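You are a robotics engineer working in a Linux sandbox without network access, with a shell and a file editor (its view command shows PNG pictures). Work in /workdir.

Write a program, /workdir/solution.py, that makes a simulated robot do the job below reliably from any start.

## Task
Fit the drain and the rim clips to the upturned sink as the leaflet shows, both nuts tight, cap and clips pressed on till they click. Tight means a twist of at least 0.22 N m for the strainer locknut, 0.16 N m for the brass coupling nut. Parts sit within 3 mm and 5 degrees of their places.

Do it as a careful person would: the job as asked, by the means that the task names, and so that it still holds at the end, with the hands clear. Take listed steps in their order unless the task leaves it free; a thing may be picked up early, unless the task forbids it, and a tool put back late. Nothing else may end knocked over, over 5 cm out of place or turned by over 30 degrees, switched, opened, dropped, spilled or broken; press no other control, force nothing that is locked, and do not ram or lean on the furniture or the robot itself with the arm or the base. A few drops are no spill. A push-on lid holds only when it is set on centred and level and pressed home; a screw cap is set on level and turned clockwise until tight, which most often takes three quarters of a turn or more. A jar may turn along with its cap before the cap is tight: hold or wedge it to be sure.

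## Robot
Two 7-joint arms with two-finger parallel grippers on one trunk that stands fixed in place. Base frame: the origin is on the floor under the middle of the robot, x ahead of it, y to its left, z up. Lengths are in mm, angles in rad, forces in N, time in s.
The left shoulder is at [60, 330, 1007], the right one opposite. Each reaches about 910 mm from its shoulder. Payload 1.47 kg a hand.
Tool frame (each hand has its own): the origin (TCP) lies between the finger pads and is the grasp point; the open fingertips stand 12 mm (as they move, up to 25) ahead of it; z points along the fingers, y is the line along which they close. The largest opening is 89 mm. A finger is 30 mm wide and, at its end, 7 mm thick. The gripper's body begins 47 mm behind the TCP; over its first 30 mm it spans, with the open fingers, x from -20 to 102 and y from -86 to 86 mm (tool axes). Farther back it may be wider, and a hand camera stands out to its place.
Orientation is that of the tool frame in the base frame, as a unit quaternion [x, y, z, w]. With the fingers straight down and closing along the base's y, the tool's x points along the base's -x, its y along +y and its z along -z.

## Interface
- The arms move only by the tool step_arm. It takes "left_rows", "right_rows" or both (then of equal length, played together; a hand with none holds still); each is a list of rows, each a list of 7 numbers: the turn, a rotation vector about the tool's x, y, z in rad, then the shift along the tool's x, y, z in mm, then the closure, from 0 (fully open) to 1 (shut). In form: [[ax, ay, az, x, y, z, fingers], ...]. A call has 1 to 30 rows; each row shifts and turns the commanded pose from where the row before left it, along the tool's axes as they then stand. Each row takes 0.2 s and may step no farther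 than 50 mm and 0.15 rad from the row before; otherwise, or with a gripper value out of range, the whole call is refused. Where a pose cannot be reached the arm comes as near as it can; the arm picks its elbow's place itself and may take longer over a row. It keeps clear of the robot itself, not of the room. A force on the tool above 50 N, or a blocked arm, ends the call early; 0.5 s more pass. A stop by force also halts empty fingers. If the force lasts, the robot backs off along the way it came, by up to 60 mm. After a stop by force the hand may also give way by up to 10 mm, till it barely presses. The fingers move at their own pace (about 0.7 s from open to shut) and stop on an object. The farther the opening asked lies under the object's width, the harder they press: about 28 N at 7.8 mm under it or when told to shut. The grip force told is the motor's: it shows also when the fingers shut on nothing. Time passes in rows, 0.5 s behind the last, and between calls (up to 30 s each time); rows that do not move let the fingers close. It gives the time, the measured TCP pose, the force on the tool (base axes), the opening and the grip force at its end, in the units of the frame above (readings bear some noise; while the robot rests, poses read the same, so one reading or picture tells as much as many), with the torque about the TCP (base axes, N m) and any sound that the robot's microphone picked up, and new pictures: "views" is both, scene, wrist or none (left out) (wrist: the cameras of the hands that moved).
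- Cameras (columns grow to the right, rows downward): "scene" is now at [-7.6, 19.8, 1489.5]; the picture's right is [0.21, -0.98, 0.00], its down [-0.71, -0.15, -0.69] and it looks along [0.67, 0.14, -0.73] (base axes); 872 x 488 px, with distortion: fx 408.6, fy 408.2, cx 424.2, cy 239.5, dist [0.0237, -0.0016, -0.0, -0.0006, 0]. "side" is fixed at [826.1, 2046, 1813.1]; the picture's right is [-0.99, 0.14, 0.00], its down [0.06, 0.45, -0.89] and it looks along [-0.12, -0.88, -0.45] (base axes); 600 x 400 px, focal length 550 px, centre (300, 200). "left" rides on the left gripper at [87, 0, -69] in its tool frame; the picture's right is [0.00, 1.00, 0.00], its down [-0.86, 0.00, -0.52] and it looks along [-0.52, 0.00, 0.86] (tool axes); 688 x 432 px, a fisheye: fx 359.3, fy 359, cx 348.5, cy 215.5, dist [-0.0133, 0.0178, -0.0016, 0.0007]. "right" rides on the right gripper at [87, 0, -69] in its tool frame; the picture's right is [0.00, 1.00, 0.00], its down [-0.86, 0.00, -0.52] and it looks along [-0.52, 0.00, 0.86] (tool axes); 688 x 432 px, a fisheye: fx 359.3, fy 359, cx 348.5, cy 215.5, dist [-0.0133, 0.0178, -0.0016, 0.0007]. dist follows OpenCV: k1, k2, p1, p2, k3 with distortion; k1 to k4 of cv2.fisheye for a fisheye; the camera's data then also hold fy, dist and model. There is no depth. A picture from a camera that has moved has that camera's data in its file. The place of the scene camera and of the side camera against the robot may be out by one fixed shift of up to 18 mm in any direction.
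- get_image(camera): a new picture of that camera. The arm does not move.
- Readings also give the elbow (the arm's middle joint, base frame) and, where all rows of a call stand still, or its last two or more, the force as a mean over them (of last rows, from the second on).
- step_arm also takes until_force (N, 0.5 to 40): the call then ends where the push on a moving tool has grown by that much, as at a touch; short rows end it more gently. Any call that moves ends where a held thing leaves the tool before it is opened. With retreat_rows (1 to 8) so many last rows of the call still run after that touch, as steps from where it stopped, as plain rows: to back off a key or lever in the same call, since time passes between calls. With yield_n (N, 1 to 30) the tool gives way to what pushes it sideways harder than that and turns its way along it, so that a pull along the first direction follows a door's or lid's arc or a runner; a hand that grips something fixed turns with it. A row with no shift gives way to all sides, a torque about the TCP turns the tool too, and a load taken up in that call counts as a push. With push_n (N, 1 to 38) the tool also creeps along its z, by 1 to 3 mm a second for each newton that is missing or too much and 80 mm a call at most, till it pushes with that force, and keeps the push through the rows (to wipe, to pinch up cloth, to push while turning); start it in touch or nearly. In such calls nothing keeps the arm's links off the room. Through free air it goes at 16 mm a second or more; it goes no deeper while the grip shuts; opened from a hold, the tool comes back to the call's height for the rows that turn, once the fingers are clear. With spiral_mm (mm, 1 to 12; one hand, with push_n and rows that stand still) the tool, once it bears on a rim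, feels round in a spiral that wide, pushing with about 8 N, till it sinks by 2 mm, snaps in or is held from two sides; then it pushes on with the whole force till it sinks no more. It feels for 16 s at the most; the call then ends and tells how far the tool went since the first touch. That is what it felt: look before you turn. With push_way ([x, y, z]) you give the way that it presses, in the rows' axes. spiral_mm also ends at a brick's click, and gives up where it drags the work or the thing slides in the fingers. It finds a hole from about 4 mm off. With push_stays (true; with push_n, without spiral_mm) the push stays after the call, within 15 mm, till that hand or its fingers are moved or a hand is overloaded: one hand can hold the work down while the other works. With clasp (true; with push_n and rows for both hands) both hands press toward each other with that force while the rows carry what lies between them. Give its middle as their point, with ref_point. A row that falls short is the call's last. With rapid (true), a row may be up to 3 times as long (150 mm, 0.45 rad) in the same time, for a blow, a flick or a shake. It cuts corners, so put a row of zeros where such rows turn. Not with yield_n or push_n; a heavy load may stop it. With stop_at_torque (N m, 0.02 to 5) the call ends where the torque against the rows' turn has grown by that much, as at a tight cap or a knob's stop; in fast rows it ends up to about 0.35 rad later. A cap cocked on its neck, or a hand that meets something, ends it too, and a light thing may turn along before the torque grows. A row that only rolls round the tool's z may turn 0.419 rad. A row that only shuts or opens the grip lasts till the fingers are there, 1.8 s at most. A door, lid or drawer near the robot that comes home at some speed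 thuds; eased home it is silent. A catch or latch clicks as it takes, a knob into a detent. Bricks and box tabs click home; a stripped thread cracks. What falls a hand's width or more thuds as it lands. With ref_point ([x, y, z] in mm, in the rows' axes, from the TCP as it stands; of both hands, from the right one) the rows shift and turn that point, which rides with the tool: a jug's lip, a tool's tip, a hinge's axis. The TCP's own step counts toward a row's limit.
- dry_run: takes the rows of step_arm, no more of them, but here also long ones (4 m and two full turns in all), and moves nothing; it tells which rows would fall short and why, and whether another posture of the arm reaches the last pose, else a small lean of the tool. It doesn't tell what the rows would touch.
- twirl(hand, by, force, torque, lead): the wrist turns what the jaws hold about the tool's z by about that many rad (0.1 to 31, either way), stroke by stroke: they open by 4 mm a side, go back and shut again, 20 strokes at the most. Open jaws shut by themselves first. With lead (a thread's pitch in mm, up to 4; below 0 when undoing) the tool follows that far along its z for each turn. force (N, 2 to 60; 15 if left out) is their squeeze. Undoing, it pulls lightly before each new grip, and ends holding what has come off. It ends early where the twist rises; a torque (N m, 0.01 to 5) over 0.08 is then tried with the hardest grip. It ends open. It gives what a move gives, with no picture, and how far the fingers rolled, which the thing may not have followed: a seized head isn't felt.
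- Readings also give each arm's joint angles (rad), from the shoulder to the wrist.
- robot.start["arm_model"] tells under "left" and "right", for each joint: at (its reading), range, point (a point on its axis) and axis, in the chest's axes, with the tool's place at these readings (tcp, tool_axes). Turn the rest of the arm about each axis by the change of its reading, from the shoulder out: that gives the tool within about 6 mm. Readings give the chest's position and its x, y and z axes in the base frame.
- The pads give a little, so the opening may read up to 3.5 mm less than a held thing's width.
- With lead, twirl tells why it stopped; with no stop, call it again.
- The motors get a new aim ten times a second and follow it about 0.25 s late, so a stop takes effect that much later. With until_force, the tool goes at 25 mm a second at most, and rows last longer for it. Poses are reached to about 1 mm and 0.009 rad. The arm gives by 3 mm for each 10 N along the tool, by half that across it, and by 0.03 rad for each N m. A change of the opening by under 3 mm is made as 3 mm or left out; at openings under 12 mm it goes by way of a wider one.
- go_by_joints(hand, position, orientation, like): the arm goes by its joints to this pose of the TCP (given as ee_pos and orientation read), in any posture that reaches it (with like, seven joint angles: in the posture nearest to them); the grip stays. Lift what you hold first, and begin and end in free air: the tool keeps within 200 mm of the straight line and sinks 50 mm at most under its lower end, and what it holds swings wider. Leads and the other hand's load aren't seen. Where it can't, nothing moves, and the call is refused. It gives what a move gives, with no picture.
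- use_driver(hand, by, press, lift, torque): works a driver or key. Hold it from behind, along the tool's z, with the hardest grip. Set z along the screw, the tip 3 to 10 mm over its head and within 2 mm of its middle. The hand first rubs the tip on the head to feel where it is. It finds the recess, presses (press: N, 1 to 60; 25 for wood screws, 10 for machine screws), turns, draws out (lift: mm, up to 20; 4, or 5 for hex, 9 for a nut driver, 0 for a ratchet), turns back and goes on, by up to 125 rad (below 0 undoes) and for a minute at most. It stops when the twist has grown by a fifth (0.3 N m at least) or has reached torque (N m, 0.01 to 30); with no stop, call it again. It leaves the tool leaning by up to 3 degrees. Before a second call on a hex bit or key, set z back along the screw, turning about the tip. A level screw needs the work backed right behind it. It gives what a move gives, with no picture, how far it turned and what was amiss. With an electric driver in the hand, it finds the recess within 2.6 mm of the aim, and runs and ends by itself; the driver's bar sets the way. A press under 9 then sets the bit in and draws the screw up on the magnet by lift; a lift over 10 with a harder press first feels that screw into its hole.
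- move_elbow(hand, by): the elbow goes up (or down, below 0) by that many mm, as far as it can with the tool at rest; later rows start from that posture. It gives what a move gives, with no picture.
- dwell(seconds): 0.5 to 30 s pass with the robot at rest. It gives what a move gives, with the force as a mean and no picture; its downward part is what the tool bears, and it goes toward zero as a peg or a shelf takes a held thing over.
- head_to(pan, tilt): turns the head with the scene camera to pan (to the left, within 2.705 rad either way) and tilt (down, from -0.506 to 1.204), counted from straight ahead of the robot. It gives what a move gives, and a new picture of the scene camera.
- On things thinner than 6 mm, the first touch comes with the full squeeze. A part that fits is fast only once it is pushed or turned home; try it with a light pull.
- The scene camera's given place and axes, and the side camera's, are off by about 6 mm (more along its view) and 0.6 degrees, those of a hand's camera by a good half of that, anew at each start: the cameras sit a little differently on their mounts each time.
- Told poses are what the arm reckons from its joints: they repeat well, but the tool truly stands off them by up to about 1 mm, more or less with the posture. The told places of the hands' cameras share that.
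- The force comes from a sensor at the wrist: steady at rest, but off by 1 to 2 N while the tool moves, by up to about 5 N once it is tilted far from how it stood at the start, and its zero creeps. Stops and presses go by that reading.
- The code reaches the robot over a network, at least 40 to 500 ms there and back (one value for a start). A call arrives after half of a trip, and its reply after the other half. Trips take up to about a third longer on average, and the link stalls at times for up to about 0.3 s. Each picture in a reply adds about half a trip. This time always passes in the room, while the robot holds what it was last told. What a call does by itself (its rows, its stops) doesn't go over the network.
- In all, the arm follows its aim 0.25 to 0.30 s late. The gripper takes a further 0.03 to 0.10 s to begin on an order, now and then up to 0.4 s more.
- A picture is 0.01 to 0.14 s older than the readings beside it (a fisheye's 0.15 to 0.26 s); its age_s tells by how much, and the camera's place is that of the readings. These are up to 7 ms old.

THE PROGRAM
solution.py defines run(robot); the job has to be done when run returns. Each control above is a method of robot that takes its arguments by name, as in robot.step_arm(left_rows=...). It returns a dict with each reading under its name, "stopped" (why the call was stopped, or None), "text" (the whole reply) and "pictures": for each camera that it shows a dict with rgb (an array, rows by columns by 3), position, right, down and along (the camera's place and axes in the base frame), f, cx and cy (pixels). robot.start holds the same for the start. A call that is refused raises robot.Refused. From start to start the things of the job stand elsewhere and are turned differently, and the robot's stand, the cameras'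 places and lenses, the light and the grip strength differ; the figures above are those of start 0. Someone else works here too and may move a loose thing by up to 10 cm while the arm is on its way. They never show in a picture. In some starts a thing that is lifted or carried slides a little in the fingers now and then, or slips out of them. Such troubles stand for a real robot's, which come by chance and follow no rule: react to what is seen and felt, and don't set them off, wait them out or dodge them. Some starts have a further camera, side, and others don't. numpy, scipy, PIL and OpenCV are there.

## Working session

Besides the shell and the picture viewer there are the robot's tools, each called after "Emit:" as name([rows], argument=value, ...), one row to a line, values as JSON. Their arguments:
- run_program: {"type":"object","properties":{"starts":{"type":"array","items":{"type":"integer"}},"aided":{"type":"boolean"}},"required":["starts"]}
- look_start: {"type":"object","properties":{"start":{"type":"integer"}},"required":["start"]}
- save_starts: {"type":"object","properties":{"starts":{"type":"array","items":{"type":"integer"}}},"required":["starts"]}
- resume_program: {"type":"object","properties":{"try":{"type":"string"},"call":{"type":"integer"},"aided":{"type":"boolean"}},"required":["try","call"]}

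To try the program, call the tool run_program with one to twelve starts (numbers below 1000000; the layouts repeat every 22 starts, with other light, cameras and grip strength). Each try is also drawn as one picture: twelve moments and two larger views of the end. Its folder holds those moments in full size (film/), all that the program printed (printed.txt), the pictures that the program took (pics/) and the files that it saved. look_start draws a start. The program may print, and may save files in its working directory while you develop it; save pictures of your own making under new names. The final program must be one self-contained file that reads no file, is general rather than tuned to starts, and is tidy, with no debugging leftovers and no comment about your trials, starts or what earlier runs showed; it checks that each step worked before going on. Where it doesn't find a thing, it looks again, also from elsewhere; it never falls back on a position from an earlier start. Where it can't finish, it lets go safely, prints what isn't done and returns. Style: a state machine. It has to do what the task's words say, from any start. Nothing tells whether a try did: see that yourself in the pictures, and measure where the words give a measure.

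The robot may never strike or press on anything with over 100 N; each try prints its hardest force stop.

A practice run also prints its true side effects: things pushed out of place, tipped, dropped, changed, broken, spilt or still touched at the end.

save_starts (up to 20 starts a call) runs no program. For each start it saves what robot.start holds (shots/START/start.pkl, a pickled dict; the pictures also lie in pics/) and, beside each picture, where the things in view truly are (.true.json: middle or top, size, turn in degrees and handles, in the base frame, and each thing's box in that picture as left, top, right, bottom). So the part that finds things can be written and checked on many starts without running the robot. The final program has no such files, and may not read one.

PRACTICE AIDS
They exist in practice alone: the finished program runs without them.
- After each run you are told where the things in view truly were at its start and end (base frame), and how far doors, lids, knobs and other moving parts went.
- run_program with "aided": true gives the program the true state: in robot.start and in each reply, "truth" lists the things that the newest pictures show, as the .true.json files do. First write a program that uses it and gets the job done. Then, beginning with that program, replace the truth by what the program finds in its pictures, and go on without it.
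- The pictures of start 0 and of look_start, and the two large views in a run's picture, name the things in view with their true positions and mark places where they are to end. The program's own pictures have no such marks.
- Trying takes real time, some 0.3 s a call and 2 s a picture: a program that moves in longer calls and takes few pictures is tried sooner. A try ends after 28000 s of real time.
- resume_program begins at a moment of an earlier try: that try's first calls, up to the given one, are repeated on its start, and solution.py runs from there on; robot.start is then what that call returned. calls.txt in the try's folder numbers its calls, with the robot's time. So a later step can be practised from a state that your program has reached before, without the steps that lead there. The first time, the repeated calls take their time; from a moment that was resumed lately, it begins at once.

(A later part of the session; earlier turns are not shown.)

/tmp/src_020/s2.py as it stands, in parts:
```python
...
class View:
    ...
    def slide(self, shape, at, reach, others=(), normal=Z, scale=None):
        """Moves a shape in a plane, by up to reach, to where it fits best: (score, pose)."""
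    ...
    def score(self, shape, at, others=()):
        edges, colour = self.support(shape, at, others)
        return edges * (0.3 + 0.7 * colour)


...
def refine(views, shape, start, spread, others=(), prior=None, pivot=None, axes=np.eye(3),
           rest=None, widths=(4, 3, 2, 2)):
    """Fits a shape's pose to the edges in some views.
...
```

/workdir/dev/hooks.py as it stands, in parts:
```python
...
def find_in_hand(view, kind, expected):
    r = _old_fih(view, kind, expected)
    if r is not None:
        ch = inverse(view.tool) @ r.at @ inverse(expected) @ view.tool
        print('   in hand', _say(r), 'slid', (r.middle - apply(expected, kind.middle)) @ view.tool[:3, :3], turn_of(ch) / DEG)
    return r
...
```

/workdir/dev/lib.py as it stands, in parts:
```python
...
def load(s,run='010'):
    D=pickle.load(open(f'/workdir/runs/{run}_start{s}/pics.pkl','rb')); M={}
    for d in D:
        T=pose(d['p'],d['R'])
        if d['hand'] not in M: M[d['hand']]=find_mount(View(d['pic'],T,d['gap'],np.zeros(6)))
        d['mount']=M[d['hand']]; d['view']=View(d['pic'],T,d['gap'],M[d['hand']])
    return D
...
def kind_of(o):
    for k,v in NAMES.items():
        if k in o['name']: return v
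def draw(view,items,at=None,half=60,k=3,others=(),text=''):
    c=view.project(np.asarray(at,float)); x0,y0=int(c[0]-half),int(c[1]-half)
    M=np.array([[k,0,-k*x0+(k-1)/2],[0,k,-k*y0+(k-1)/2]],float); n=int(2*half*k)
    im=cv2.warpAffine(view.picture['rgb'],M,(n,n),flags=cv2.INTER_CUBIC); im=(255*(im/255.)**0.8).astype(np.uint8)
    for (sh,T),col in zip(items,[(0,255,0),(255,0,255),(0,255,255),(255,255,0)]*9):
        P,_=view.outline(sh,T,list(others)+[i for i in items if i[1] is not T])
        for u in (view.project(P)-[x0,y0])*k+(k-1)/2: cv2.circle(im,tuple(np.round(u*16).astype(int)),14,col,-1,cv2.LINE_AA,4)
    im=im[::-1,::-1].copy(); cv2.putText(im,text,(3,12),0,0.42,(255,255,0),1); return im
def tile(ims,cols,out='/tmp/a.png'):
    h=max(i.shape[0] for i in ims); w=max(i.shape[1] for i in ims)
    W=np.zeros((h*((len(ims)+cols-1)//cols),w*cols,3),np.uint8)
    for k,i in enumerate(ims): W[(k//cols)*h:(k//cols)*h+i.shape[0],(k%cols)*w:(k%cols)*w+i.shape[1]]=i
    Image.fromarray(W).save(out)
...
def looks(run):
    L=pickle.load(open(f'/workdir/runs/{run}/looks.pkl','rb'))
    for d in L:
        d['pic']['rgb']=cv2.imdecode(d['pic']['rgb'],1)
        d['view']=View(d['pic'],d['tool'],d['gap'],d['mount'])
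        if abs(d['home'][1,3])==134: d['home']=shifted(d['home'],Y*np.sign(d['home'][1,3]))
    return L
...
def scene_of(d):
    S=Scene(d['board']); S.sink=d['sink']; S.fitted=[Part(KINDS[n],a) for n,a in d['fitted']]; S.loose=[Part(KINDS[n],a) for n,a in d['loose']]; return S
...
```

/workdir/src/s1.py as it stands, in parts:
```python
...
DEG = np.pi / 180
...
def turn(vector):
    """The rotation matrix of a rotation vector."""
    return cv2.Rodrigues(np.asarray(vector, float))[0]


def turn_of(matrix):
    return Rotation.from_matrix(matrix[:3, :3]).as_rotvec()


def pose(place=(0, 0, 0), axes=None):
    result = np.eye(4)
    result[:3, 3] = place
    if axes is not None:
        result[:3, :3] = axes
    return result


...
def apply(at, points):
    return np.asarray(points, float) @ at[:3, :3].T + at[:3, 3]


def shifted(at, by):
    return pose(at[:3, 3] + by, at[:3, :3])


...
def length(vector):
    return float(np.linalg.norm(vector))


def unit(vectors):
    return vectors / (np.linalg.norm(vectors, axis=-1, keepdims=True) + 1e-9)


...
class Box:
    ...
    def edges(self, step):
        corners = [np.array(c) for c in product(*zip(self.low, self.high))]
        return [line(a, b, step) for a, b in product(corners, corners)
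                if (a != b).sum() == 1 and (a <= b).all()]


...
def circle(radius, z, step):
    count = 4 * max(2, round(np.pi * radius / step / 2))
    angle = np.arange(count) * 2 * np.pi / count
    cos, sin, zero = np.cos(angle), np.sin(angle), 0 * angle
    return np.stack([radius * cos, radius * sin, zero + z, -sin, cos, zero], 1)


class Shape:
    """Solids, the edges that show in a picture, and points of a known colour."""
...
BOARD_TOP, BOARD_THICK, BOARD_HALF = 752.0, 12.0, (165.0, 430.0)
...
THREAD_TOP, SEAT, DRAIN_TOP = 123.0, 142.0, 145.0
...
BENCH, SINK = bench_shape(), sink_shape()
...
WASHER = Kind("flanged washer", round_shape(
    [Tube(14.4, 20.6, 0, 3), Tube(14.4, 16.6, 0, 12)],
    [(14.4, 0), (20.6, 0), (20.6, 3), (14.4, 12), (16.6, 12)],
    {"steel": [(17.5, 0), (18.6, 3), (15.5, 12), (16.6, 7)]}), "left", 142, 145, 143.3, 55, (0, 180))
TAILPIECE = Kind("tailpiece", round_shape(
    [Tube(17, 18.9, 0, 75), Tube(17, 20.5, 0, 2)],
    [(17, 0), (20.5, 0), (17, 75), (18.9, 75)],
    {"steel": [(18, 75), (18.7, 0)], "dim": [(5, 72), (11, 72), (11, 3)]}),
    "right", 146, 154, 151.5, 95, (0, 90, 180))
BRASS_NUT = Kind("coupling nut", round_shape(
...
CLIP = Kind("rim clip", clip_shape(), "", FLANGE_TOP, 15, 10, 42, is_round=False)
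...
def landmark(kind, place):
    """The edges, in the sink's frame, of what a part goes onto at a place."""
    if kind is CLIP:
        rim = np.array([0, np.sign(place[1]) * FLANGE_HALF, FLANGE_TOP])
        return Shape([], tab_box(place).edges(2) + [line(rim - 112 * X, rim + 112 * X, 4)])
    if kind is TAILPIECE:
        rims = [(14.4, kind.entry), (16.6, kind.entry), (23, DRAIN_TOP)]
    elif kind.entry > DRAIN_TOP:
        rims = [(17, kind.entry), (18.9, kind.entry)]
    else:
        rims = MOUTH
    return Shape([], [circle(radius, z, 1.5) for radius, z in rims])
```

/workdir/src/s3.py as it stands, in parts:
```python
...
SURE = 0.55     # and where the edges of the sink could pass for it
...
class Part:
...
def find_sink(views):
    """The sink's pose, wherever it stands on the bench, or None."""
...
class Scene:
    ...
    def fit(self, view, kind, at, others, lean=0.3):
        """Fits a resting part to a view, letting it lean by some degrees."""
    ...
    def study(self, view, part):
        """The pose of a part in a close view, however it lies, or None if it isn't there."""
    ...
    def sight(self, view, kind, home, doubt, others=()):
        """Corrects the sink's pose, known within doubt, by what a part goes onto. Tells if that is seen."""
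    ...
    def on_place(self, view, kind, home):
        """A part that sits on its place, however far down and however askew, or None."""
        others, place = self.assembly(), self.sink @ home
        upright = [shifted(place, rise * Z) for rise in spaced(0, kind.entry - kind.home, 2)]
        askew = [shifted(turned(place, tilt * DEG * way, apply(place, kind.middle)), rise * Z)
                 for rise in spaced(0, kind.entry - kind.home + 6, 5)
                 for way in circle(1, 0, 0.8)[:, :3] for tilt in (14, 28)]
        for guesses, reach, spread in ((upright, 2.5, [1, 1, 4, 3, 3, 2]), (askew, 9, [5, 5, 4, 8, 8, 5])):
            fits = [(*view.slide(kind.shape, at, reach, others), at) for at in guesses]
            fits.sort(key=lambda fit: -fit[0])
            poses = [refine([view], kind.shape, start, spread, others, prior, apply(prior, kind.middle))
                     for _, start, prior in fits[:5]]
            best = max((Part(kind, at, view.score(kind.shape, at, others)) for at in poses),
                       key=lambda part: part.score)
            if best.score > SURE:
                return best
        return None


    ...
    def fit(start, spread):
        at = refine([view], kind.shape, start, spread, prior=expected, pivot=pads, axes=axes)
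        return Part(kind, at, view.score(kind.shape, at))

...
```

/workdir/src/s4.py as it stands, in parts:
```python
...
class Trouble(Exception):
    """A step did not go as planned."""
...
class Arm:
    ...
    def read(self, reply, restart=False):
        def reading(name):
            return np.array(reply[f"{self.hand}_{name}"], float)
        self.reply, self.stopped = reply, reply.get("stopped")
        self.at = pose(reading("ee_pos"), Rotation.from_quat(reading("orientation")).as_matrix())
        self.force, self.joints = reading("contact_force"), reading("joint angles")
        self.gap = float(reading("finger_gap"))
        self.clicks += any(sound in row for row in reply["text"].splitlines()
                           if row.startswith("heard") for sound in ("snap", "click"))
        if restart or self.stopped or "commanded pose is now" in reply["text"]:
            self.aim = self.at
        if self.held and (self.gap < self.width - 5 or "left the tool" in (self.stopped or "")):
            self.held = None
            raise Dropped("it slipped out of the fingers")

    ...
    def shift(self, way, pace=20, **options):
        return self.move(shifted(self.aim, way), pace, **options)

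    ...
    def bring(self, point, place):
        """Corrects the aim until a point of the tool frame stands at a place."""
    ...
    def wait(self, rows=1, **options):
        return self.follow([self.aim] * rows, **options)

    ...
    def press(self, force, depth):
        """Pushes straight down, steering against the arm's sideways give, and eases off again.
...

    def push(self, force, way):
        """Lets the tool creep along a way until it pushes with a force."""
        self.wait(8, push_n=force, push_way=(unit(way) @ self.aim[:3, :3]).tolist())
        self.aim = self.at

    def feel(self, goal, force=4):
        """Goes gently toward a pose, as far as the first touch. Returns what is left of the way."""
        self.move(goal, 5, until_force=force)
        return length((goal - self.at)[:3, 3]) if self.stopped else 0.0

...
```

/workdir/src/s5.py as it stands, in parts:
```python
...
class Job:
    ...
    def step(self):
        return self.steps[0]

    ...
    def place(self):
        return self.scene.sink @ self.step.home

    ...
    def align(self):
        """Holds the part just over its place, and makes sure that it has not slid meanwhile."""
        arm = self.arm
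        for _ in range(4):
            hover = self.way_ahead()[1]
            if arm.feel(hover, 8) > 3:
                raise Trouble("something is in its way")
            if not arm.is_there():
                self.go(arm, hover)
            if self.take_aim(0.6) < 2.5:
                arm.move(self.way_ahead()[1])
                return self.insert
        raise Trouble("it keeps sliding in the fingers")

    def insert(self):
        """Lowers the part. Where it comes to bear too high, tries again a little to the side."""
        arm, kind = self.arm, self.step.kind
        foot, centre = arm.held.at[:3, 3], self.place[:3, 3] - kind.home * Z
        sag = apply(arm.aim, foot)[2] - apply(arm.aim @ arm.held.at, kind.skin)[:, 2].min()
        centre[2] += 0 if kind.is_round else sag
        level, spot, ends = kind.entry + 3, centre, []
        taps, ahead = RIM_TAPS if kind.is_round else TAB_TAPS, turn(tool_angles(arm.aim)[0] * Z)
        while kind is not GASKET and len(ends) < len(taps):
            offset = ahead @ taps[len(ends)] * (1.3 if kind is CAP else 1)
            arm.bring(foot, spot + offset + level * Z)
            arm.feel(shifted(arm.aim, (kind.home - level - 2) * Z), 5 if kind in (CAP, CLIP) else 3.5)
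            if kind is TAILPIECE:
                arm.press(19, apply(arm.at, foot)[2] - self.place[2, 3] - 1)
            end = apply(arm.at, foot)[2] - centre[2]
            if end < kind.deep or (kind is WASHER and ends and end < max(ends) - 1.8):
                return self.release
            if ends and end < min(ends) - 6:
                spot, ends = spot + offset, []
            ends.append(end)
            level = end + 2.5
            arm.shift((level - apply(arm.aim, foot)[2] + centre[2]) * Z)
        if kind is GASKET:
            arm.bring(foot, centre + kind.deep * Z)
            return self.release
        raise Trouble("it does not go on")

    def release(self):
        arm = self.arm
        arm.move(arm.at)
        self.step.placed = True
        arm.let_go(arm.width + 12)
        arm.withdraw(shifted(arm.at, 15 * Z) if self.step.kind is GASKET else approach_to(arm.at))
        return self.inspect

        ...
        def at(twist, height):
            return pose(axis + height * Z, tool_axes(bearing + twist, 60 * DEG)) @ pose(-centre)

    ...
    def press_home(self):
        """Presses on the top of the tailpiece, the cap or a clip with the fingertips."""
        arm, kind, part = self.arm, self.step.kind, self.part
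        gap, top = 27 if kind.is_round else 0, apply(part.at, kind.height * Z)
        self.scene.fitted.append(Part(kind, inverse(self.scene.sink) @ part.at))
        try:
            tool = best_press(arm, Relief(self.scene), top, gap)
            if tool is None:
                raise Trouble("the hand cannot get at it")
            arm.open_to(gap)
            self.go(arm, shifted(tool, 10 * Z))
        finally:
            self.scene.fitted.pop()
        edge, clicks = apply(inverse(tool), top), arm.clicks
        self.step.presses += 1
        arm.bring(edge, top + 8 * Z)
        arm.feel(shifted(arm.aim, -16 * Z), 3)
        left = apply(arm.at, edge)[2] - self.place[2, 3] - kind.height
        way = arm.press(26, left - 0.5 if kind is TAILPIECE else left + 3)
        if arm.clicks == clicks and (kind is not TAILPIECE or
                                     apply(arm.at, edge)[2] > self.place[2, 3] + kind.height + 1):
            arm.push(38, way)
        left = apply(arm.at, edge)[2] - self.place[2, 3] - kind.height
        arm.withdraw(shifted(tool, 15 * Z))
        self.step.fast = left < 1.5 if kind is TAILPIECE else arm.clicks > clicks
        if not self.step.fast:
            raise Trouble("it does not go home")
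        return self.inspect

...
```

```bash
cd /workdir; cat > /tmp/t2.py <<'E'
exec(open('dev/lib.py').read())
import os
old=landmark
def v1(kind,place): return Shape([], [circle(14.4,154,1.5)])
def v2(kind,place): return Shape([], [circle(14.4,154,1.5)],colours={'dim':circle(9,154,3)[:,:3]})
def v3(kind,place): return Shape([], [circle(14.2,154,1.5)],colours={'dim':circle(11,154,3)[:,:3]})
R={}
for run in sorted(glob.glob('runs/02[02]_start*')):
    try: L=looks(os.path.basename(run))
    except Exception as e: continue
    i=[d['n'] for d in L if d['kind']=='tailpiece' and d['state']=='carry']
    if not i: continue
    ds=L[i[0]:i[0]+2]; seen=[find_in_hand(d['view'],TAILPIECE,d['tool']@d['held']).at for d in ds]
    t=np.array([o['centre'] for o in ds[0]['truth'] if kind_of(o) is WASHER][0]); line_=run[5:]
    tt=[np.array(o['centre']) for o in ds[1]['truth'] if kind_of(o) is TAILPIECE][0]
    eh=(apply(seen[1],TAILPIECE.middle)-tt)[:2]
    for name,f in (('old',old),('v1',v1),('v2',v2),('v3',v3)):
        landmark=f; S=scene_of(ds[0]); out=[]
        for d,s,doubt in zip(ds,seen,(3,0.6)):
            ok=S.sight(d['view'],TAILPIECE,d['home'],doubt,[(TAILPIECE.shape,s)]); out.append((S.sink[:2,3]-t[:2]-eh) if ok else np.array([np.nan]*2))
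        R.setdefault(name,[]).append(np.concatenate(out)); line_+=' %s %s'%(name,np.round(np.concatenate(out),1))
    print(line_)
for k,v in R.items(): print(k,np.nanmean(v,0),np.nanstd(v,0),np.isnan(v).sum(0))
E
timeout 550 python3 /tmp/t2.py
```

```text
Traceback (most recent call last):
  File "/tmp/t2.py", line 20, in <module>
    ok=S.sight(d['view'],TAILPIECE,d['home'],doubt,[(TAILPIECE.shape,s)]); out.append((S.sink[:2,3]-t[:2]-eh) if ok else np.array([np.nan]*2))
  File "/workdir/src/s3.py", line 136, in sight
    starts = [view.slide(shape, turned(before, yaw * DEG * Z, pivot), 2 * doubt,
              ~~~~~~~~~~^^^^^^^^^^^^^^^^^^^^^^^^^^^^^^^^^^^^^^^^^^^^^^^^^^^^^^^^
  File "/workdir/src/s2.py", line 146, in slide
    for name, spots in self.patches(shape, at, others) if len(spots)]
                       ~~~~~~~~~~~~^^^^^^^^^^^^^^^^^^^
  File "/workdir/src/s2.py", line 71, in patches
    points = apply(at, points[shape.distance(points + unit(eye - points)) > 0.35])
                              ~~~~~~~~~~~~~~^^^^^^^^^^^^^^^^^^^^^^^^^^^^^
  File "/workdir/src/s1.py", line 195, in distance
    return np.min([solid.distance(points) for solid in self.solids], axis=0)
           ~~~~~~^^^^^^^^^^^^^^^^^^^^^^^^^^^^^^^^^^^^^^^^^^^^^^^^^^^^^^^^^^^
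ValueError: zero-size array to reduction operation minimum which has no identity
```

```bash
cd /workdir; sed -i "s/def v2(kind,place): return Shape(\[\]/def v2(kind,place): return Shape([Tube(14.6,16.6,142,153.8)]/; s/def v3(kind,place): return Shape(\[\]/def v3(kind,place): return Shape([Tube(14.6,16.6,142,153.8)]/" /tmp/t2.py; timeout 550 python3 /tmp/t2.py
```

```text
020_start44 old [0.5 0.9 0.6 1.7] v1 [0.6 0.7 1.3 1. ] v2 [0.6 0.7 1.3 1. ] v3 [0.4 0.6 1.2 1.1]
020_start46 old [-0.4  1.5  0.4  1.8] v1 [-0.3  1.5  0.4  1.7] v2 [-0.3  1.5  0.4  1.7] v3 [-0.5  1.5  0.6  1.8]
020_start47 old [0.2 0.4 0.2 0.9] v1 [-0.1  0.2  1.   0. ] v2 [-0.1  0.2  1.   0. ] v3 [0.2 0.2 1.2 0.2]
020_start48 old [ 0.1 -0.2 -0.2 -0.6] v1 [ 0.1 -0.8  1.  -1.1] v2 [ 0.1 -0.8  1.  -1.1] v3 [ 0.1 -0.3  nan  nan]
020_start49 old [ 0.3  0.9 -0.1  2. ] v1 [0.3 0.9 0.4 1.8] v2 [0.3 0.9 0.4 1.8] v3 [0.2 0.8 0.6 1.1]
020_start50 old [ 0.6 -0.2  1.5 -0.4] v1 [ 0.9 -0.3  1.4 -0.5] v2 [ 0.9 -0.3  1.4 -0.5] v3 [0.8 0.  0.2 0.1]
020_start52 old [ 0.3 -0.5  1.1 -0.9] v1 [ 0.3 -0.7  1.1 -1. ] v2 [ 0.3 -0.7  1.1 -1. ] v3 [ 0.3 -0.4  1.2 -0.6]
020_start53 old [ 0.4 -0.2  0.1 -0.7] v1 [ 0.3 -0.4  0.1 -0.6] v2 [ 0.3 -0.4  0.1 -0.6] v3 [ 0.2 -0.5  0.2 -0.5]
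020_start54 old [ 0.3 -0.7  0.6 -0.1] v1 [ 0.3 -0.8  0.9 -0.1] v2 [ 0.1 -0.8 -0.1 -0.8] v3 [ 0.2 -0.8  0.  -0.8]
020_start55 old [-1.  -0.4 -0.8 -0.4] v1 [-0.8 -0.3 -0.8 -0.3] v2 [-0.8 -0.3 -0.8 -0.3] v3 [-0.9 -0.4 -0.6 -0.4]
020_start56 old [-0.7 -1.  -0.3 -1. ] v1 [ 2.1 -0.5  2.2 -0.5] v2 [ 2.3 -0.7  2.3 -0.6] v3 [ 1.9 -0.5  2.3 -0.5]
020_start59 old [-0.4  0.4 -0.1 -0. ] v1 [-0.2  0.4 -0.   0. ] v2 [-0.7  0.2 -0.1  0. ] v3 [-0.3  0.3  0.1  0.1]
022_start47 old [-3.1 -0.2 -3.2 -1.2] v1 [-0.1 -0.1  0.1  0.6] v2 [-0.1 -0.1  0.1  0.6] v3 [-0.2  0.3  0.2  0.6]
022_start48 old [-0.8 -0.3 -0.6  0.4] v1 [-0.7 -0.3 -0.5  0.4] v2 [-1.2 -0.4 -1.   0.4] v3 [-0.9 -0.3 -0.4  0.5]
022_start52 old [-0.4  0.8 -0.8  0.4] v1 [-0.7  0.7 -0.6  1.9] v2 [-0.3  0.3  0.9  0.2] v3 [-0.3  0.7  1.1  1.3]
022_start54 old [-0.4 -1.   0.4 -1.4] v1 [-0.6 -1.4  0.5 -1.3] v2 [-0.6 -1.4  0.5 -1.3] v3 [-0.7 -1.2 -0.2 -1.1]
022_start56 old [0.8 1.3 1.1 0.5] v1 [0.8 1.  1.3 2. ] v2 [0.8 1.  1.3 2. ] v3 [0.8 1.3 1.5 2. ]
022_start58 old [0.4 1.4 0.5 2. ] v1 [0.6 1.4 0.7 2.3] v2 [0.6 1.4 0.7 2.3] v3 [0.4 1.3 1.7 1.6]
022_start59 old [0.6 1.9 1.5 2.6] v1 [0.7 1.7 1.3 2.3] v2 [0.7 1.7 1.3 2.3] v3 [0.6 1.6 1.3 2.5]
022_start60 old [0.9 0.2 0.4 1. ] v1 [0.9 0.2 1.3 0.6] v2 [0.9 0.2 1.3 0.6] v3 [0.7 0.1 1.6 0.5]
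022_start61 old [1.1 0.3 1.3 0.1] v1 [1.2 0.5 1.5 0.9] v2 [1.2 0.5 1.5 0.9] v3 [1.  0.4 0.5 0.2]
022_start63 old [-2.6  0.7 -3.   0.1] v1 [ 0.   1.1 -0.2  1.3] v2 [ 0.   1.1 -0.2  1.3] v3 [0.4 0.9 0.2 1. ]
022_start64 old [0.5 0.9 1.  0.8] v1 [0.2 1.  0.8 1.4] v2 [0.2 1.  0.8 1.4] v3 [0.5 0.9 0.4 0.5]
022_start65 old [ 0.5  0.9 -0.   1.4] v1 [0.5 1.  0.9 2.1] v2 [0.5 1.  0.9 2.1] v3 [0.7 1.1 1.4 2. ]
old [-0.09  0.32  0.06  0.38] [1.   0.79 1.15 1.09] [0 0 0 0]
v1 [0.26 0.28 0.67 0.63] [0.65 0.82 0.74 1.13] [0 0 0 0]
v2 [0.23 0.24 0.68 0.52] [0.71 0.83 0.75 1.13] [0 0 0 0]
v3 [0.24 0.31 0.72 0.57] [0.64 0.76 0.74 0.97] [0 0 1 1]
```

```bash
cd /workdir; cp -r src /tmp/src_022; python3 - <<'E'
import re
def sub(f,a,b,n=1):
    s=open(f).read(); assert s.count(a)==n,(f,a,s.count(a)); open(f,'w').write(s.replace(a,b))
sub('src/s1.py',"rims = [(14.4, kind.entry), (16.6, kind.entry), (23, DRAIN_TOP)]","rims = [(14.4, kind.entry)]")
sub('src/s1.py','"right", 146, 154, 151.5, 95','"right", 146, 154, 149, 95')
sub('src/s4.py','''    def push(self, force, way):
        """Lets the tool creep along a way until it pushes with a force."""
        self.wait(8, push_n=force, push_way=(unit(way) @ self.aim[:3, :3]).tolist())
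        self.aim = self.at
''','''    def push(self, force, way, **options):
        """Lets the tool creep along a way until it pushes with a force, and eases off again."""
        idle, way = self.force, unit(way)
        self.wait(8, push_n=force, push_way=(way @ self.aim[:3, :3]).tolist(), **options)
        for _ in range(5):
            if (left := (idle - self.force) @ way) > 4:
                self.shift(-0.8 * left * way)
        self.aim = self.at
''')
sub('src/s4.py','''if self.held and (self.gap < self.width - 5 or "left the tool" in (self.stopped or "")):''','''if self.held and self.gap < self.width - 5:''')
sub('src/s5.py','''                return self.insert
        raise''','''                return self.push_on if self.step.kind is TAILPIECE else self.insert
        raise''')
sub('src/s5.py','''            if kind is TAILPIECE:
                arm.press(19, apply(arm.at, foot)[2] - self.place[2, 3] - 1)
''','')
sub('src/s5.py','''    def release(self):
''','''    def push_on(self):
        """Lets the tailpiece feel for the washer's collar, and pushes it down over that."""
        arm, foot, centre = self.arm, self.arm.held.at[:3, 3], self.scene.sink[:3, 3]
        arm.bring(foot, centre + (TAILPIECE.entry + 3) * Z)
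        arm.feel(shifted(arm.aim, -10 * Z), 3)
        arm.push(min(19 + 3 * self.step.setbacks, 28), -Z, spiral_mm=4)
        if apply(arm.at, foot)[2] > centre[2] + TAILPIECE.deep:
            raise Trouble("it does not go on")
        return self.release

    def release(self):
''')
sub('src/s5.py','''        if arm.clicks == clicks and (kind is not TAILPIECE or
                                     apply(arm.at, edge)[2] > self.place[2, 3] + kind.height + 1):
''','''        if arm.clicks == clicks and kind is not TAILPIECE:
''')
sub('src/s3.py','''        for guesses, reach, spread in ((upright, 2.5, [1, 1, 4, 3, 3, 2]), (askew, 9, [5, 5, 4, 8, 8, 5])):
            fits = [(*view.slide(kind.shape, at, reach, others), at) for at in guesses]
            fits.sort(key=lambda fit: -fit[0])
            poses = [refine([view], kind.shape, start, spread, others, prior, apply(prior, kind.middle))
                     for _, start, prior in fits[:5]]
            best = max((Part(kind, at, view.score(kind.shape, at, others)) for at in poses),
                       key=lambda part: part.score)
            if best.score > SURE:
                return best
        return None
''','''
        def best_of(guesses, reach, spread):
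            fits = [(*view.slide(kind.shape, at, reach, others), at) for at in guesses]
            fits.sort(key=lambda fit: -fit[0])
            poses = [refine([view], kind.shape, start, spread, others, prior, apply(prior, kind.middle))
                     for _, start, prior in fits[:5]]
            return max((Part(kind, at, view.score(kind.shape, at, others)) for at in poses),
                       key=lambda part: part.score)
        best = best_of(upright, 2.5, [1, 1, 4, 3, 3, 2])
        if best.score < SURE + 0.1:
            rival = best_of(askew, 9, [5, 5, 4, 8, 8, 5])
            best = rival if best.score < SURE or rival.score > best.score + 0.08 else best
        return best if best.score > SURE else None
''')
E
awk '/cap fitted/{f=1} f{print}' runs/022_start58/printed.txt | cut -c1-190 | grep -v -E "^[0-9]+ (recover|plan|begin)$" | awk '/something is in/{n++} {if(n<3)print}' | tail -24
```

```text
846 inspect
   look 50 r [648.7 -53.1 828.4] 90/60/0 q [ 1.3 -0.4  0.6 -1.3]
   on_place rim clip [648.9  -4.1 776.7] sl 0 sc 0.81 err [-0.1 -1.1  0.7] tilt 0
rim clip fitted
850 search
   look 51 l [ 605.7  398.5 1024.7] 0/31/0 q [ 0.1  0.1  0.5 -0.2]
   survey rim cl [742.8 325.7] 0.82; rim cl [747.6 508.6] 0.72
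858 approach left 43/0/0 w 28 c 1.2 stage
   look 52 l [742.6 326.  836.7] 42/0/0 q [ 0.1 -0.1  1.2  0.8]
   study rim clip [741.9 325.8 758.4] sl 90 sc 0.63 err [-0.1  0.8 -0.6] tilt 90
874 grasp
   feel left 5.7 [743.  325.7 783.3] f [0.3 0.  0.7]  
!! rim clip, grasp: something is in the way of the fingers
886 approach left 43/0/0 w 28 c 1.2 stage
   look 53 l [743.1 326.6 837.5] 43/0/0 q [ 0.1 -0.1  1.2  0.8]
   study rim clip [742.2 325.5 758.4] sl 90 sc 0.69 err [ 0.2  0.5 -0.6] tilt 90
890 grasp
   feel left 6.1 [742.8 326.5 783. ] f [ 0.1 -0.1  0.8]  
!! rim clip, grasp: something is in the way of the fingers
902 approach left 43/0/0 w 28 c 1.2 stage
   look 54 l [743.7 326.5 837.3] 43/0/0 q [ 0.1 -0.   1.2  0.8]
   study rim clip [742.3 325.8 758.5] sl 90 sc 0.69 err [ 0.3  0.8 -0.5] tilt 90
905 grasp
   feel left 6.6 [742.3 327.  783.3] f [0.3 0.2 0.5]  
```

```bash
cd /workdir; for s in 48 52 65; do echo == $s; awk '/cap fitted/{f=1} f{print}' runs/022_start$s/printed.txt | cut -c1-150 | grep -E "^!!|fitted|study|approach|search|set_down|END" | head -58; done
```

```text
== 48
cap fitted
932 approach right -91/-30/0 w 28 c 1.3 
   study rim clip [ 656.9 -260.   758.5] sl 90 sc 0.79 err [-0.1  0.  -0.5] tilt 90
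rim clip fitted
995 approach right 36/15/0 w 42.0 c 1.4 stage
   study rim clip [ 775.8 -102.7  758.6] sl 90 sc 0.82 err [-0.2  0.3 -0.4] tilt 90
1011 set_down
1018 approach right -30/-30/0 w 28 c 0.3 
   study rim clip [ 606.  -179.9  758.6] sl 90 sc 0.69 err [-1.   0.1 -0.4] tilt 90
rim clip fitted
1073 search
1081 approach left 107/-30/0 w 28 c 1.0 
   study rim clip [634.4 534.1 758.7] sl 90 sc 0.63 err [ 0.4 -1.9 -0.3] tilt 90
rim clip fitted
   study rim clip [576.2 570.7 752.5] sl 90 sc 0.58 err [-17.8  -0.3  -0.5] tilt 90
1164 approach left 89/46/0 w 42.0 c 1.0 stage
   study rim clip [591.7 569.6 758.5] sl 90 sc 0.65 err [-2.3 -1.4  5.5] tilt 90
   study rim clip [592.8 570.6 752.5] sl 91 sc 0.76 err [-1.2 -0.4 -0.5] tilt 90
!! rim clip, approach: its pose is not clear
   study rim clip [592.3 570.6 752.4] sl 91 sc 0.78 err [-1.7 -0.4 -0.6] tilt 90
!! rim clip, plan: there is no way to get hold of it
1227 search
1230 approach left -104/30/0 w 28 c 2.5 stage
   study None
!! rim clip, approach: it is not where it was seen
1276 search
   study rim clip [686.5 147.3 878.3] sl 90 sc 0.40 err [ -78.5 -115.7  102.3] tilt 0
!! rim clip, plan: there is no way to get hold of it
   study rim clip [677.6 132.9 876. ] sl 101 sc 0.53 err [ 33.6 139.9 100. ] tilt 0
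!! rim clip, plan: there is no way to get hold of it
1333 search
   study rim clip [673.5 141.6 873. ] sl 0 sc 0.42 err [ 29.5 148.6  97. ] tilt 0
!! rim clip, plan: there is no way to get hold of it
   study rim clip [697.8 160.3 892.4] sl 0 sc 0.37 err [ -67.2 -102.7  116.4] tilt 0
!! rim clip, plan: there is no way to get hold of it
   study rim clip [673.2 139.  890.6] sl 13 sc 0.44 err [ 29.2 146.  114.6] tilt 0
!! rim clip, plan: there is no way to get hold of it
   study rim clip [682.1 154.6 897.5] sl 0 sc 0.40 err [ -82.9 -108.4  121.5] tilt 0
!! rim clip, plan: there is no way to get hold of it
1424 search
   study None
!! rim clip, plan: it is not where it was seen
1467 search
1470 approach left 87/-15/0 w 42.0 c 2.1 stage
   study rim clip [696.5 171.6 889.4] sl 34 sc 0.57 err [-68.5 -91.4 113.4] tilt 0
   study rim clip [696.3 169.8 881.3] sl 99 sc 0.66 err [-68.7 -93.2 105.3] tilt 0
!! rim clip, approach: its pose is not clear
   study rim clip [690.5 153.5 884.9] sl 90 sc 0.41 err [ -74.5 -109.5  108.9] tilt 0
!! rim clip, plan: there is no way to get hold of it
1550 search
1553 search
1584 approach left -2/-30/0 w 28 c 1.8 
   study rim clip [592.7 570.6 752.5] sl 91 sc 0.76 err [-1.3 -0.4 -0.5] tilt 90
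   study rim clip [593.2 572.4 755.4] sl 91 sc 0.75 err [-0.8  1.4  2.4] tilt 90
   study rim clip [593.2 570.4 753.1] sl 92 sc 0.79 err [-0.8 -0.6  0.1] tilt 90
   study rim clip [593.7 570.3 753. ] sl 90 sc 0.72 err [-0.3 -0.7 -0. ] tilt 90
1670 set_down
1677 approach left -30/-30/0 w 28 c 0.3 
== 52
cap fitted
1276 approach right 47/60/0 w 42.0 c 1.5 stage
   study rim clip [735.7 -98.4 758.4] sl 90 sc 0.78 err [-0.3 -0.4 -0.6] tilt 90
1296 set_down
1305 approach right 45/-30/0 w 28 c 0.2 
   study rim clip [ 593.2 -320.7  758.5] sl 90 sc 0.56 err [-11.8 -11.7  -0.5] tilt 90
   study rim clip [ 605.1 -309.7  758.5] sl 90 sc 0.67 err [ 0.1 -0.7 -0.5] tilt 90
   study rim clip [ 593.  -320.9  758.5] sl 90 sc 0.52 err [-12.  -11.9  -0.5] tilt 90
   study rim clip [ 605.3 -309.5  758.5] sl 90 sc 0.66 err [ 0.3 -0.5 -0.5] tilt 90
!! rim clip, approach: its pose is not clear
1348 approach right 44/-30/0 w 28 c 0.2 
   study rim clip [ 593.1 -320.8  758.5] sl 90 sc 0.53 err [-11.9 -11.8  -0.5] tilt 90
   study rim clip [ 605.2 -309.6  758.5] sl 90 sc 0.67 err [ 0.2 -0.6 -0.5] tilt 90
   study rim clip [ 593.1 -320.7  758.6] sl 90 sc 0.55 err [-11.9 -11.7  -0.4] tilt 90
   study rim clip [ 605.2 -309.7  758.5] sl 90 sc 0.70 err [ 0.2 -0.7 -0.5] tilt 90
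!! rim clip, approach: its pose is not clear
1385 search
   study rim clip [ 605.7 -309.3  758.5] sl 90 sc 0.71 err [ 0.7 -0.3 -0.5] tilt 90
!! rim clip, plan: there is no way to get hold of it
   study rim clip [ 605.7 -309.4  758.4] sl 90 sc 0.63 err [ 0.7 -0.4 -0.6] tilt 90
!! rim clip, plan: there is no way to get hold of it
1436 search
   study rim clip [ 605.7 -309.2  758.4] sl 90 sc 0.66 err [ 0.7 -0.2 -0.6] tilt 90
!! rim clip, plan: there is no way to get hold of it
   study rim clip [ 605.6 -309.   758.4] sl 90 sc 0.67 err [ 0.6 -0.  -0.6] tilt 90
!! rim clip, plan: there is no way to get hold of it
1485 search
   study rim clip [ 605.8 -309.6  758.4] sl 90 sc 0.70 err [ 0.8 -0.6 -0.6] tilt 90
!! rim clip, plan: there is no way to get hold of it
   study rim clip [ 605.8 -309.4  758.4] sl 90 sc 0.68 err [ 0.8 -0.4 -0.6] tilt 90
!! rim clip, plan: there is no way to get hold of it
1534 search
   study rim clip [ 605.5 -309.   758.5] sl 90 sc 0.72 err [ 0.5  0.  -0.5] tilt 90
!! rim clip, plan: there is no way to get hold of it
   study rim clip [ 605.5 -308.8  758.4] sl 90 sc 0.67 err [ 0.5  0.2 -0.6] tilt 90
!! rim clip, plan: there is no way to get hold of it
1583 search
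1586 search
1616 approach right 12/-30/0 w 28 c 0.0 
   study rim clip [ 557.5 -338.2  758.5] sl 90 sc 0.54 err [-0.5 -0.2 -0.5] tilt 90
rim clip fitted
1700 approach right -89/-30/0 w 28 c 1.3 
   study None
!! rim clip, approach: it is not where it was seen
END 1714.8 left: ['rim clip', 'rim clip', 'rim clip']
== 65
cap fitted
612 approach right 35/-30/0 w 28 c 0.1 
   study rim clip [ 551.2 -254.8  758.7] sl 90 sc 0.57 err [-0.8 -0.8 -0.3] tilt 90
rim clip fitted
675 approach right -125/-30/0 w 28 c 2.6 
   study rim clip [ 705.5 -155.3  758.6] sl 90 sc 0.63 err [ 0.5 -0.3 -0.4] tilt 90
rim clip fitted
739 search
751 approach left -28/0/0 w 28 c 0.7 stage
   study rim clip [713.6 490.6 758.5] sl 90 sc 0.73 err [-0.4  0.6 -0.5] tilt 90
778 set_down
785 approach left -15/-30/0 w 28 c 0.2 
   study rim clip [605.2 521.  758.9] sl 90 sc 0.66 err [-1.8  1.  -0.1] tilt 90
rim clip fitted
849 approach left 136/-30/0 w 28 c 1.8 
   study rim clip [731.3 573.1 752.2] sl 110 sc 0.58 err [ 0.3 -0.9  0.2] tilt 111
!! rim clip, approach: its pose is not clear
   study rim clip [729.4 574.1 751.7] sl 109 sc 0.82 err [-1.6  0.1 -0.3] tilt 111
!! rim clip, plan: there is no way to get hold of it
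890 search
894 search
926 approach left 136/-30/0 w 28 c 1.8 
   study rim clip [731.  573.8 752.6] sl 110 sc 0.59 err [-0.  -0.2  0.6] tilt 111
!! rim clip, approach: its pose is not clear
957 search
964 search
997 search
1052 search
1058 approach left -90/0/0 w 28 c 1.0 stage
   study None
!! rim clip, approach: it is not where it was seen
1091 approach left -93/60/0 w 28 c 1.1 
!! rim clip, approach: the hand cannot get to its place
1094 approach left -93/60/0 w 28 c 1.1 
!! rim clip, approach: the hand cannot get to its place
1098 approach left -93/60/0 w 28 c 1.1 
!! rim clip, approach: the hand cannot get to its place
1100 approach left -93/60/0 w 28 c 1.1 
!! rim clip, approach: the hand cannot get to its place
1103 approach left -93/60/0 w 28 c 1.1 
!! rim clip, approach: the hand cannot get to its place
1106 approach left -93/60/0 w 28 c 1.1 
!! rim clip, approach: the hand cannot get to its place
1109 approach left -93/60/0 w 28 c 1.1 
!! rim clip, approach: the hand cannot get to its place
1112 approach left -93/60/0 w 28 c 1.1 
!! rim clip, approach: the hand cannot get to its place
1115 approach left -93/60/0 w 28 c 1.1 
!! rim clip, approach: the hand cannot get to its place
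END 1120.8 left: ['rim clip']
```

```bash
cd /workdir; cat > /tmp/t3.py <<'E'
exec(open('dev/lib.py').read())
ims=[]
def show(run,n,half=120,k=1.55):
    d=looks(run)[n]; v=d['view']; S=scene_of(d)
    rails=Shape([],[e for b in BENCH.solids[1:] for e in Box(np.maximum(b.low,[-999,-999,0]),b.high+[0,0,.01]).edges(3)])
    p=Part(CLIP,d['part']); r=S.study(v,p) 
    print(run,n,'board',d['board'][:3,3],turn_of(d['board'])[2]/DEG, r and (r.middle,r.score))
    ims.append(draw(v,[(rails,S.board)]+([(CLIP.shape,r.at)] if r else []),p.middle,half=half,k=k,text=f'{run} {n}'))
show('022_start58',52)
L=looks('022_start52'); ns=[d['n'] for d in L if d['time']>1305 and d['time']<1420]; print(ns,[L[n]['state'] for n in ns])
show('022_start52',ns[0]); show('022_start52',ns[1]); show('022_start52',ns[-1])
L=looks('022_start65'); ns=[d['n'] for d in L if d['time']>849 and d['time']<890]; print(ns)
show('022_start65',ns[0]); show('022_start65',ns[1])
L=looks('022_start48'); ns=[d['n'] for d in L if d['time']>1164 and d['time']<1227]; print(ns)
show('022_start48',ns[0]); show('022_start48',ns[1])
tile(ims,4)
E
python3 /tmp/t3.py
```

```text
022_start58 52 board [710.4  129.94 752.  ] 2.0183942455507347 (array([741.95, 325.75, 758.4 ]), 0.836638834714374)
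[47, 48, 49, 50, 51, 52, 53, 54, 55] ['approach', 'approach', 'approach', 'approach', 'approach', 'approach', 'approach', 'approach', 'search']
022_start52 47 board [710.01  79.97 752.  ] 0.10233242539395786 (array([ 593.25, -320.66,  758.51]), 0.5566883643861186)
022_start52 48 board [710.01  79.97 752.  ] 0.10233242539395786 (array([ 604.97, -309.53,  758.49]), 0.6514530357889716)
022_start52 55 board [710.01  79.97 752.  ] 0.10233242539395786 (array([ 606.23, -308.73,  758.48]), 0.7419238908496101)
[53, 54]
022_start65 53 board [710.04 129.71 752.  ] 0.03540942692736079 (array([737.97, 566.65, 761.69]), 0.6073730601871377)
022_start65 54 board [710.04 129.71 752.  ] 0.03540942692736079 (array([729.32, 573.78, 752.64]), 0.8172587380605529)
[61, 62, 63, 64]
022_start48 61 board [709.68 129.87 752.  ] 0.04453939019739853 (array([574.45, 569.94, 758.21]), 0.5286470853132722)
022_start48 62 board [709.68 129.87 752.  ] 0.04453939019739853 (array([591.65, 569.4 , 758.94]), 0.7213744343152996)
```

View /tmp/a.png

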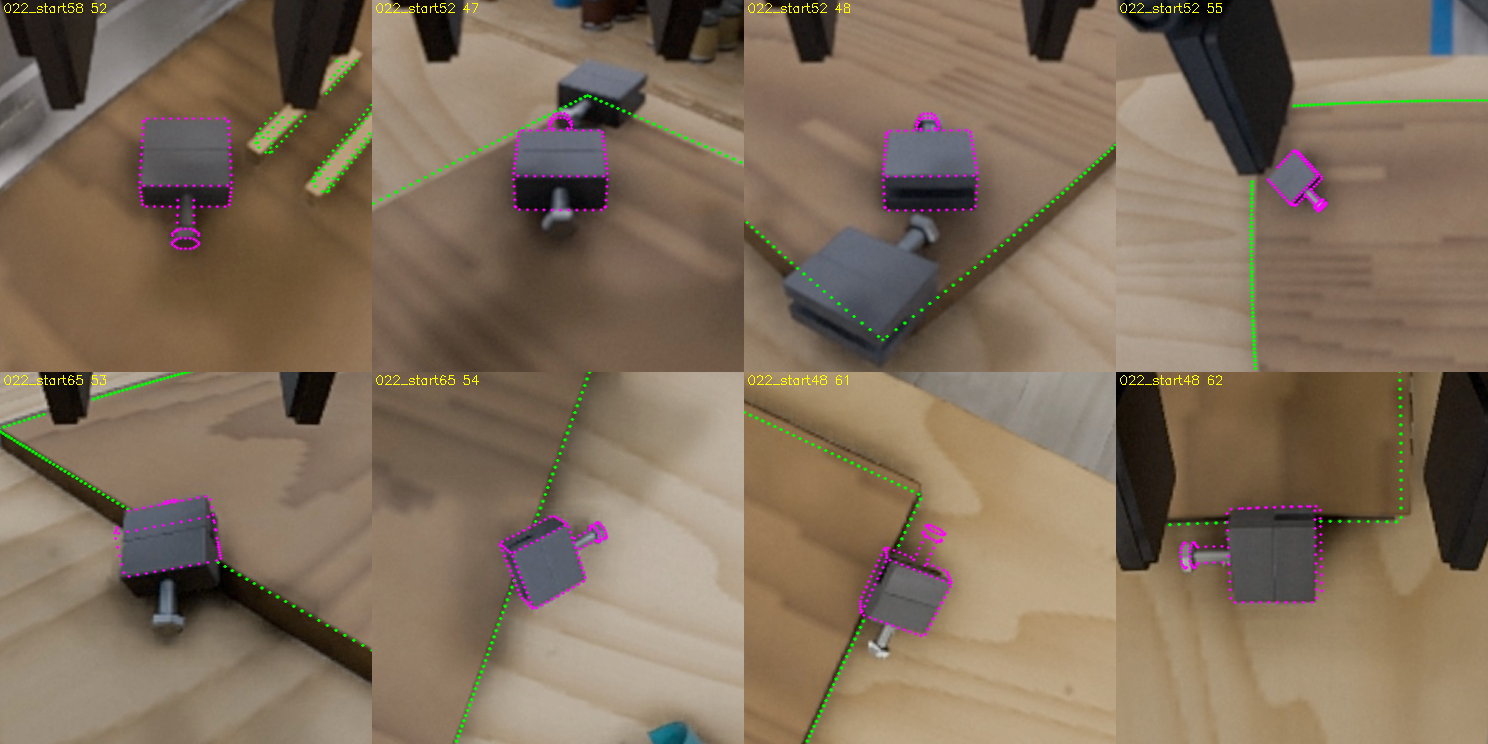

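```bash
cd /workdir; cat > /tmp/t4.py <<'E'
exec(open('dev/lib.py').read())
import os
D=[]
for run in sorted(glob.glob('runs/02[02]_start*')+glob.glob('runs/01[89]_start*')):
    try: L=pickle.load(open(run+'/looks.pkl','rb'))
    except Exception as e: continue
    last=None
    for d in L:
        if d['kind']=='rim clip' and d['state'] in('approach','plan') and d['part'] is not None and d['truth']:
            m=apply(d['part'],CLIP.middle)
            T=[o for o in d['truth'] if kind_of(o) is CLIP and length(o['centre']-m)<25]
            if not T: continue
            o=min(T,key=lambda o:length(o['centre']-m))
            key=(run,tuple(o['centre']),tuple(np.round(d['tool'][:3,3]/15)))
            if key in [x['key'] for x in D]: continue
            D.append(dict(d,run=run[5:],key=key,true=o))
print(len(D)); pickle.dump(D,open('/tmp/clipset.pkl','wb'))
for run in sorted(glob.glob('runs/02[02]_start*')):
    try: L=pickle.load(open(run+'/looks.pkl','rb'))
    except Exception as e: continue
    print(run[5:],L[-1]['board'][:2,3],'%.1f'%(turn_of(L[-1]['board'])[2]/DEG),'first %.1f'%(turn_of(L[1]['board'])[2]/DEG), L[1]['board'][:2,3],[o['yaw'] for d in L[:6] for o in d['truth'] if 'bar sink' in o['name']][:1], [(o['centre'][:2],o['yaw']) for d in L for o in d['truth'] if 'board' in o['name']][:1])
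E
python3 /tmp/t4.py
```

```text
103
020_start44 [710.02 129.63] 0.1 first 0.1 [709.96 129.68] [-90.0] [([710.0, 130.0], -90.0)]
020_start46 [710.05 129.98] 0.0 first 0.0 [709.51 130.26] [-90.0] [([710.0, 130.0], -90.0)]
020_start47 [709.98  80.21] 0.0 first 0.0 [709.53  81.04] [-90.0] [([710.0, 80.0], -90.0)]
020_start48 [710.1  129.79] 0.2 first 0.2 [709.54 129.92] [-90.0] [([710.0, 130.0], -90.0)]
020_start49 [710.71 179.53] -0.1 first -0.1 [710.42 178.88] [-90.0] [([710.0, 180.0], -90.0)]
020_start50 [710.28 130.4 ] 0.0 first 0.0 [709.17 129.69] [-90.0] [([710.0, 130.0], -90.0)]
020_start52 [710.07  80.21] 0.1 first 0.1 [709.15  80.53] [-90.0] [([710.0, 80.0], -90.0)]
020_start53 [710.24  79.77] 0.2 first 0.2 [708.71  80.01] [-90.0] [([710.0, 80.0], -90.0)]
020_start54 [710.4   80.44] -0.0 first -0.0 [710.28  80.47] [-90.0] [([710.0, 80.0], -90.0)]
020_start55 [709.96  79.37] 0.0 first 0.0 [708.41  81.34] [-90.0] [([710.0, 80.0], -90.0)]
020_start56 [710.45  80.18] -0.2 first -0.2 [710.99  80.58] [-90.0] [([710.0, 80.0], -90.0)]
020_start59 [710.38 128.98] -0.1 first -0.1 [707.95 128.55] [-90.0] [([710.0, 130.0], -90.0)]
022_start47 [710.35  80.47] -0.0 first -0.0 [708.72  80.49] [-90.0] [([710.0, 80.0], -90.0)]
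022_start48 [709.68 129.87] 0.0 first 0.0 [708.43 130.27] [-90.0] [([710.0, 130.0], -90.0)]
022_start52 [710.01  79.97] 0.1 first 0.1 [709.12  80.24] [-90.0] [([710.0, 80.0], -90.0)]
022_start54 [710.23  80.52] -0.1 first -0.1 [710.1  81. ] [-90.0] [([710.0, 80.0], -90.0)]
022_start56 [710.31  80.16] -0.1 first -0.1 [711.05  80.69] [-90.0] [([710.0, 80.0], -90.0)]
022_start58 [710.4  129.94] 2.0 first 2.0 [707.81 128.45] [-90.0] [([710.0, 130.0], -90.0)]
022_start59 [710.15 129.05] -0.1 first -0.1 [709.51 129.44] [-90.0] [([710.0, 130.0], -90.0)]
022_start60 [710.21 130.05] -0.6 first -0.6 [709.21 130.33] [-90.0] [([710.0, 130.0], -90.0)]
022_start61 [710.46  81.28] 0.0 first 0.0 [709.04  81.62] [-90.0] [([710.0, 80.0], -90.0)]
022_start63 [710.08  79.59] -0.1 first -0.1 [710.01  79.54] [-90.0] [([710.0, 80.0], -90.0)]
022_start64 [710.2  130.49] 0.2 first 0.2 [710.51 130.42] [-90.0] [([710.0, 130.0], -90.0)]
022_start65 [710.04 129.71] 0.0 first 0.0 [707.97 130.45] [-90.0] [([710.0, 130.0], -90.0)]
```

```bash
cd /workdir; cat > /tmp/t5.py <<'E'
exec(open('dev/lib.py').read())
d=looks('022_start58')[0]; v=d['view']
guesses = [v.slide(SINK, pose([x, y, BOARD_TOP], turn(yaw * DEG * Z)), 30, scale=2)
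               for x, y, yaw in product(range(620, 830, 50), range(-150, 400, 50), range(-9, 10, 3))]
guesses.sort(key=lambda guess: -guess[0])
for s,at in guesses[:10]:
    f=refine([v], SINK, at, [9, 9, 0.01, 0.01, 0.01, 2], widths=(6, 4, 3, 2)); print('%.2f'%s,at[:2,3],'%.1f'%(turn_of(at)[2]/DEG),'->',f[:2,3],'%.2f'%(turn_of(f)[2]/DEG),v.score(SINK,f))
at=find_sink([v]); print(at[:3,3],turn_of(at)/DEG)
rails=Shape([],[e for b in BENCH.solids[1:] for e in Box(np.maximum(b.low,[-999,-999,0]),b.high+[0,0,.01]).edges(5)])
tile([draw(v,[(SINK,at),(rails,pose([710,130,752]))],at[:3,3],half=300,k=1.5)[100:800]],1)
E
python3 /tmp/t5.py
```

```text
0.45 [706.98 125.37] 9.0 -> [705.93 125.46] 7.16 0.23152268287870517
0.45 [707.   127.15] -6.0 -> [708.1  128.77] -7.98 0.3386621002741455
0.44 [706.98 125.49] -9.0 -> [706.47 125.83] -7.88 0.23191747806720983
0.43 [706.97 127.05] 6.0 -> [707.76 127.94] 2.82 0.3466068579404821
0.43 [702.07 125.44] 0.0 -> [703.09 129.84] -0.30 0.28394446714212696
0.42 [706.99 125.47] -3.0 -> [706.81 125.2 ] -3.85 0.25837720332446434
0.42 [702.05 128.73] 3.0 -> [703.13 129.73] 0.67 0.34461659672199624
0.40 [681.79 272.  ] 3.0 -> [681.02 272.45] 6.62 0.2786607087914609
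0.40 [680.08 273.9 ] 6.0 -> [680.35 273.88] 7.37 0.29369581350228313
0.38 [681.87 271.82] 0.0 -> [683.36 271.34] 0.95 0.27568563269378843Traceback (most recent call last):
  File "/tmp/t5.py", line 8, in <module>
    at=find_sink([v]); print(at[:3,3],turn_of(at)/DEG)
                             ~~^^^^^^
TypeError: 'NoneType' object is not subscriptable
```

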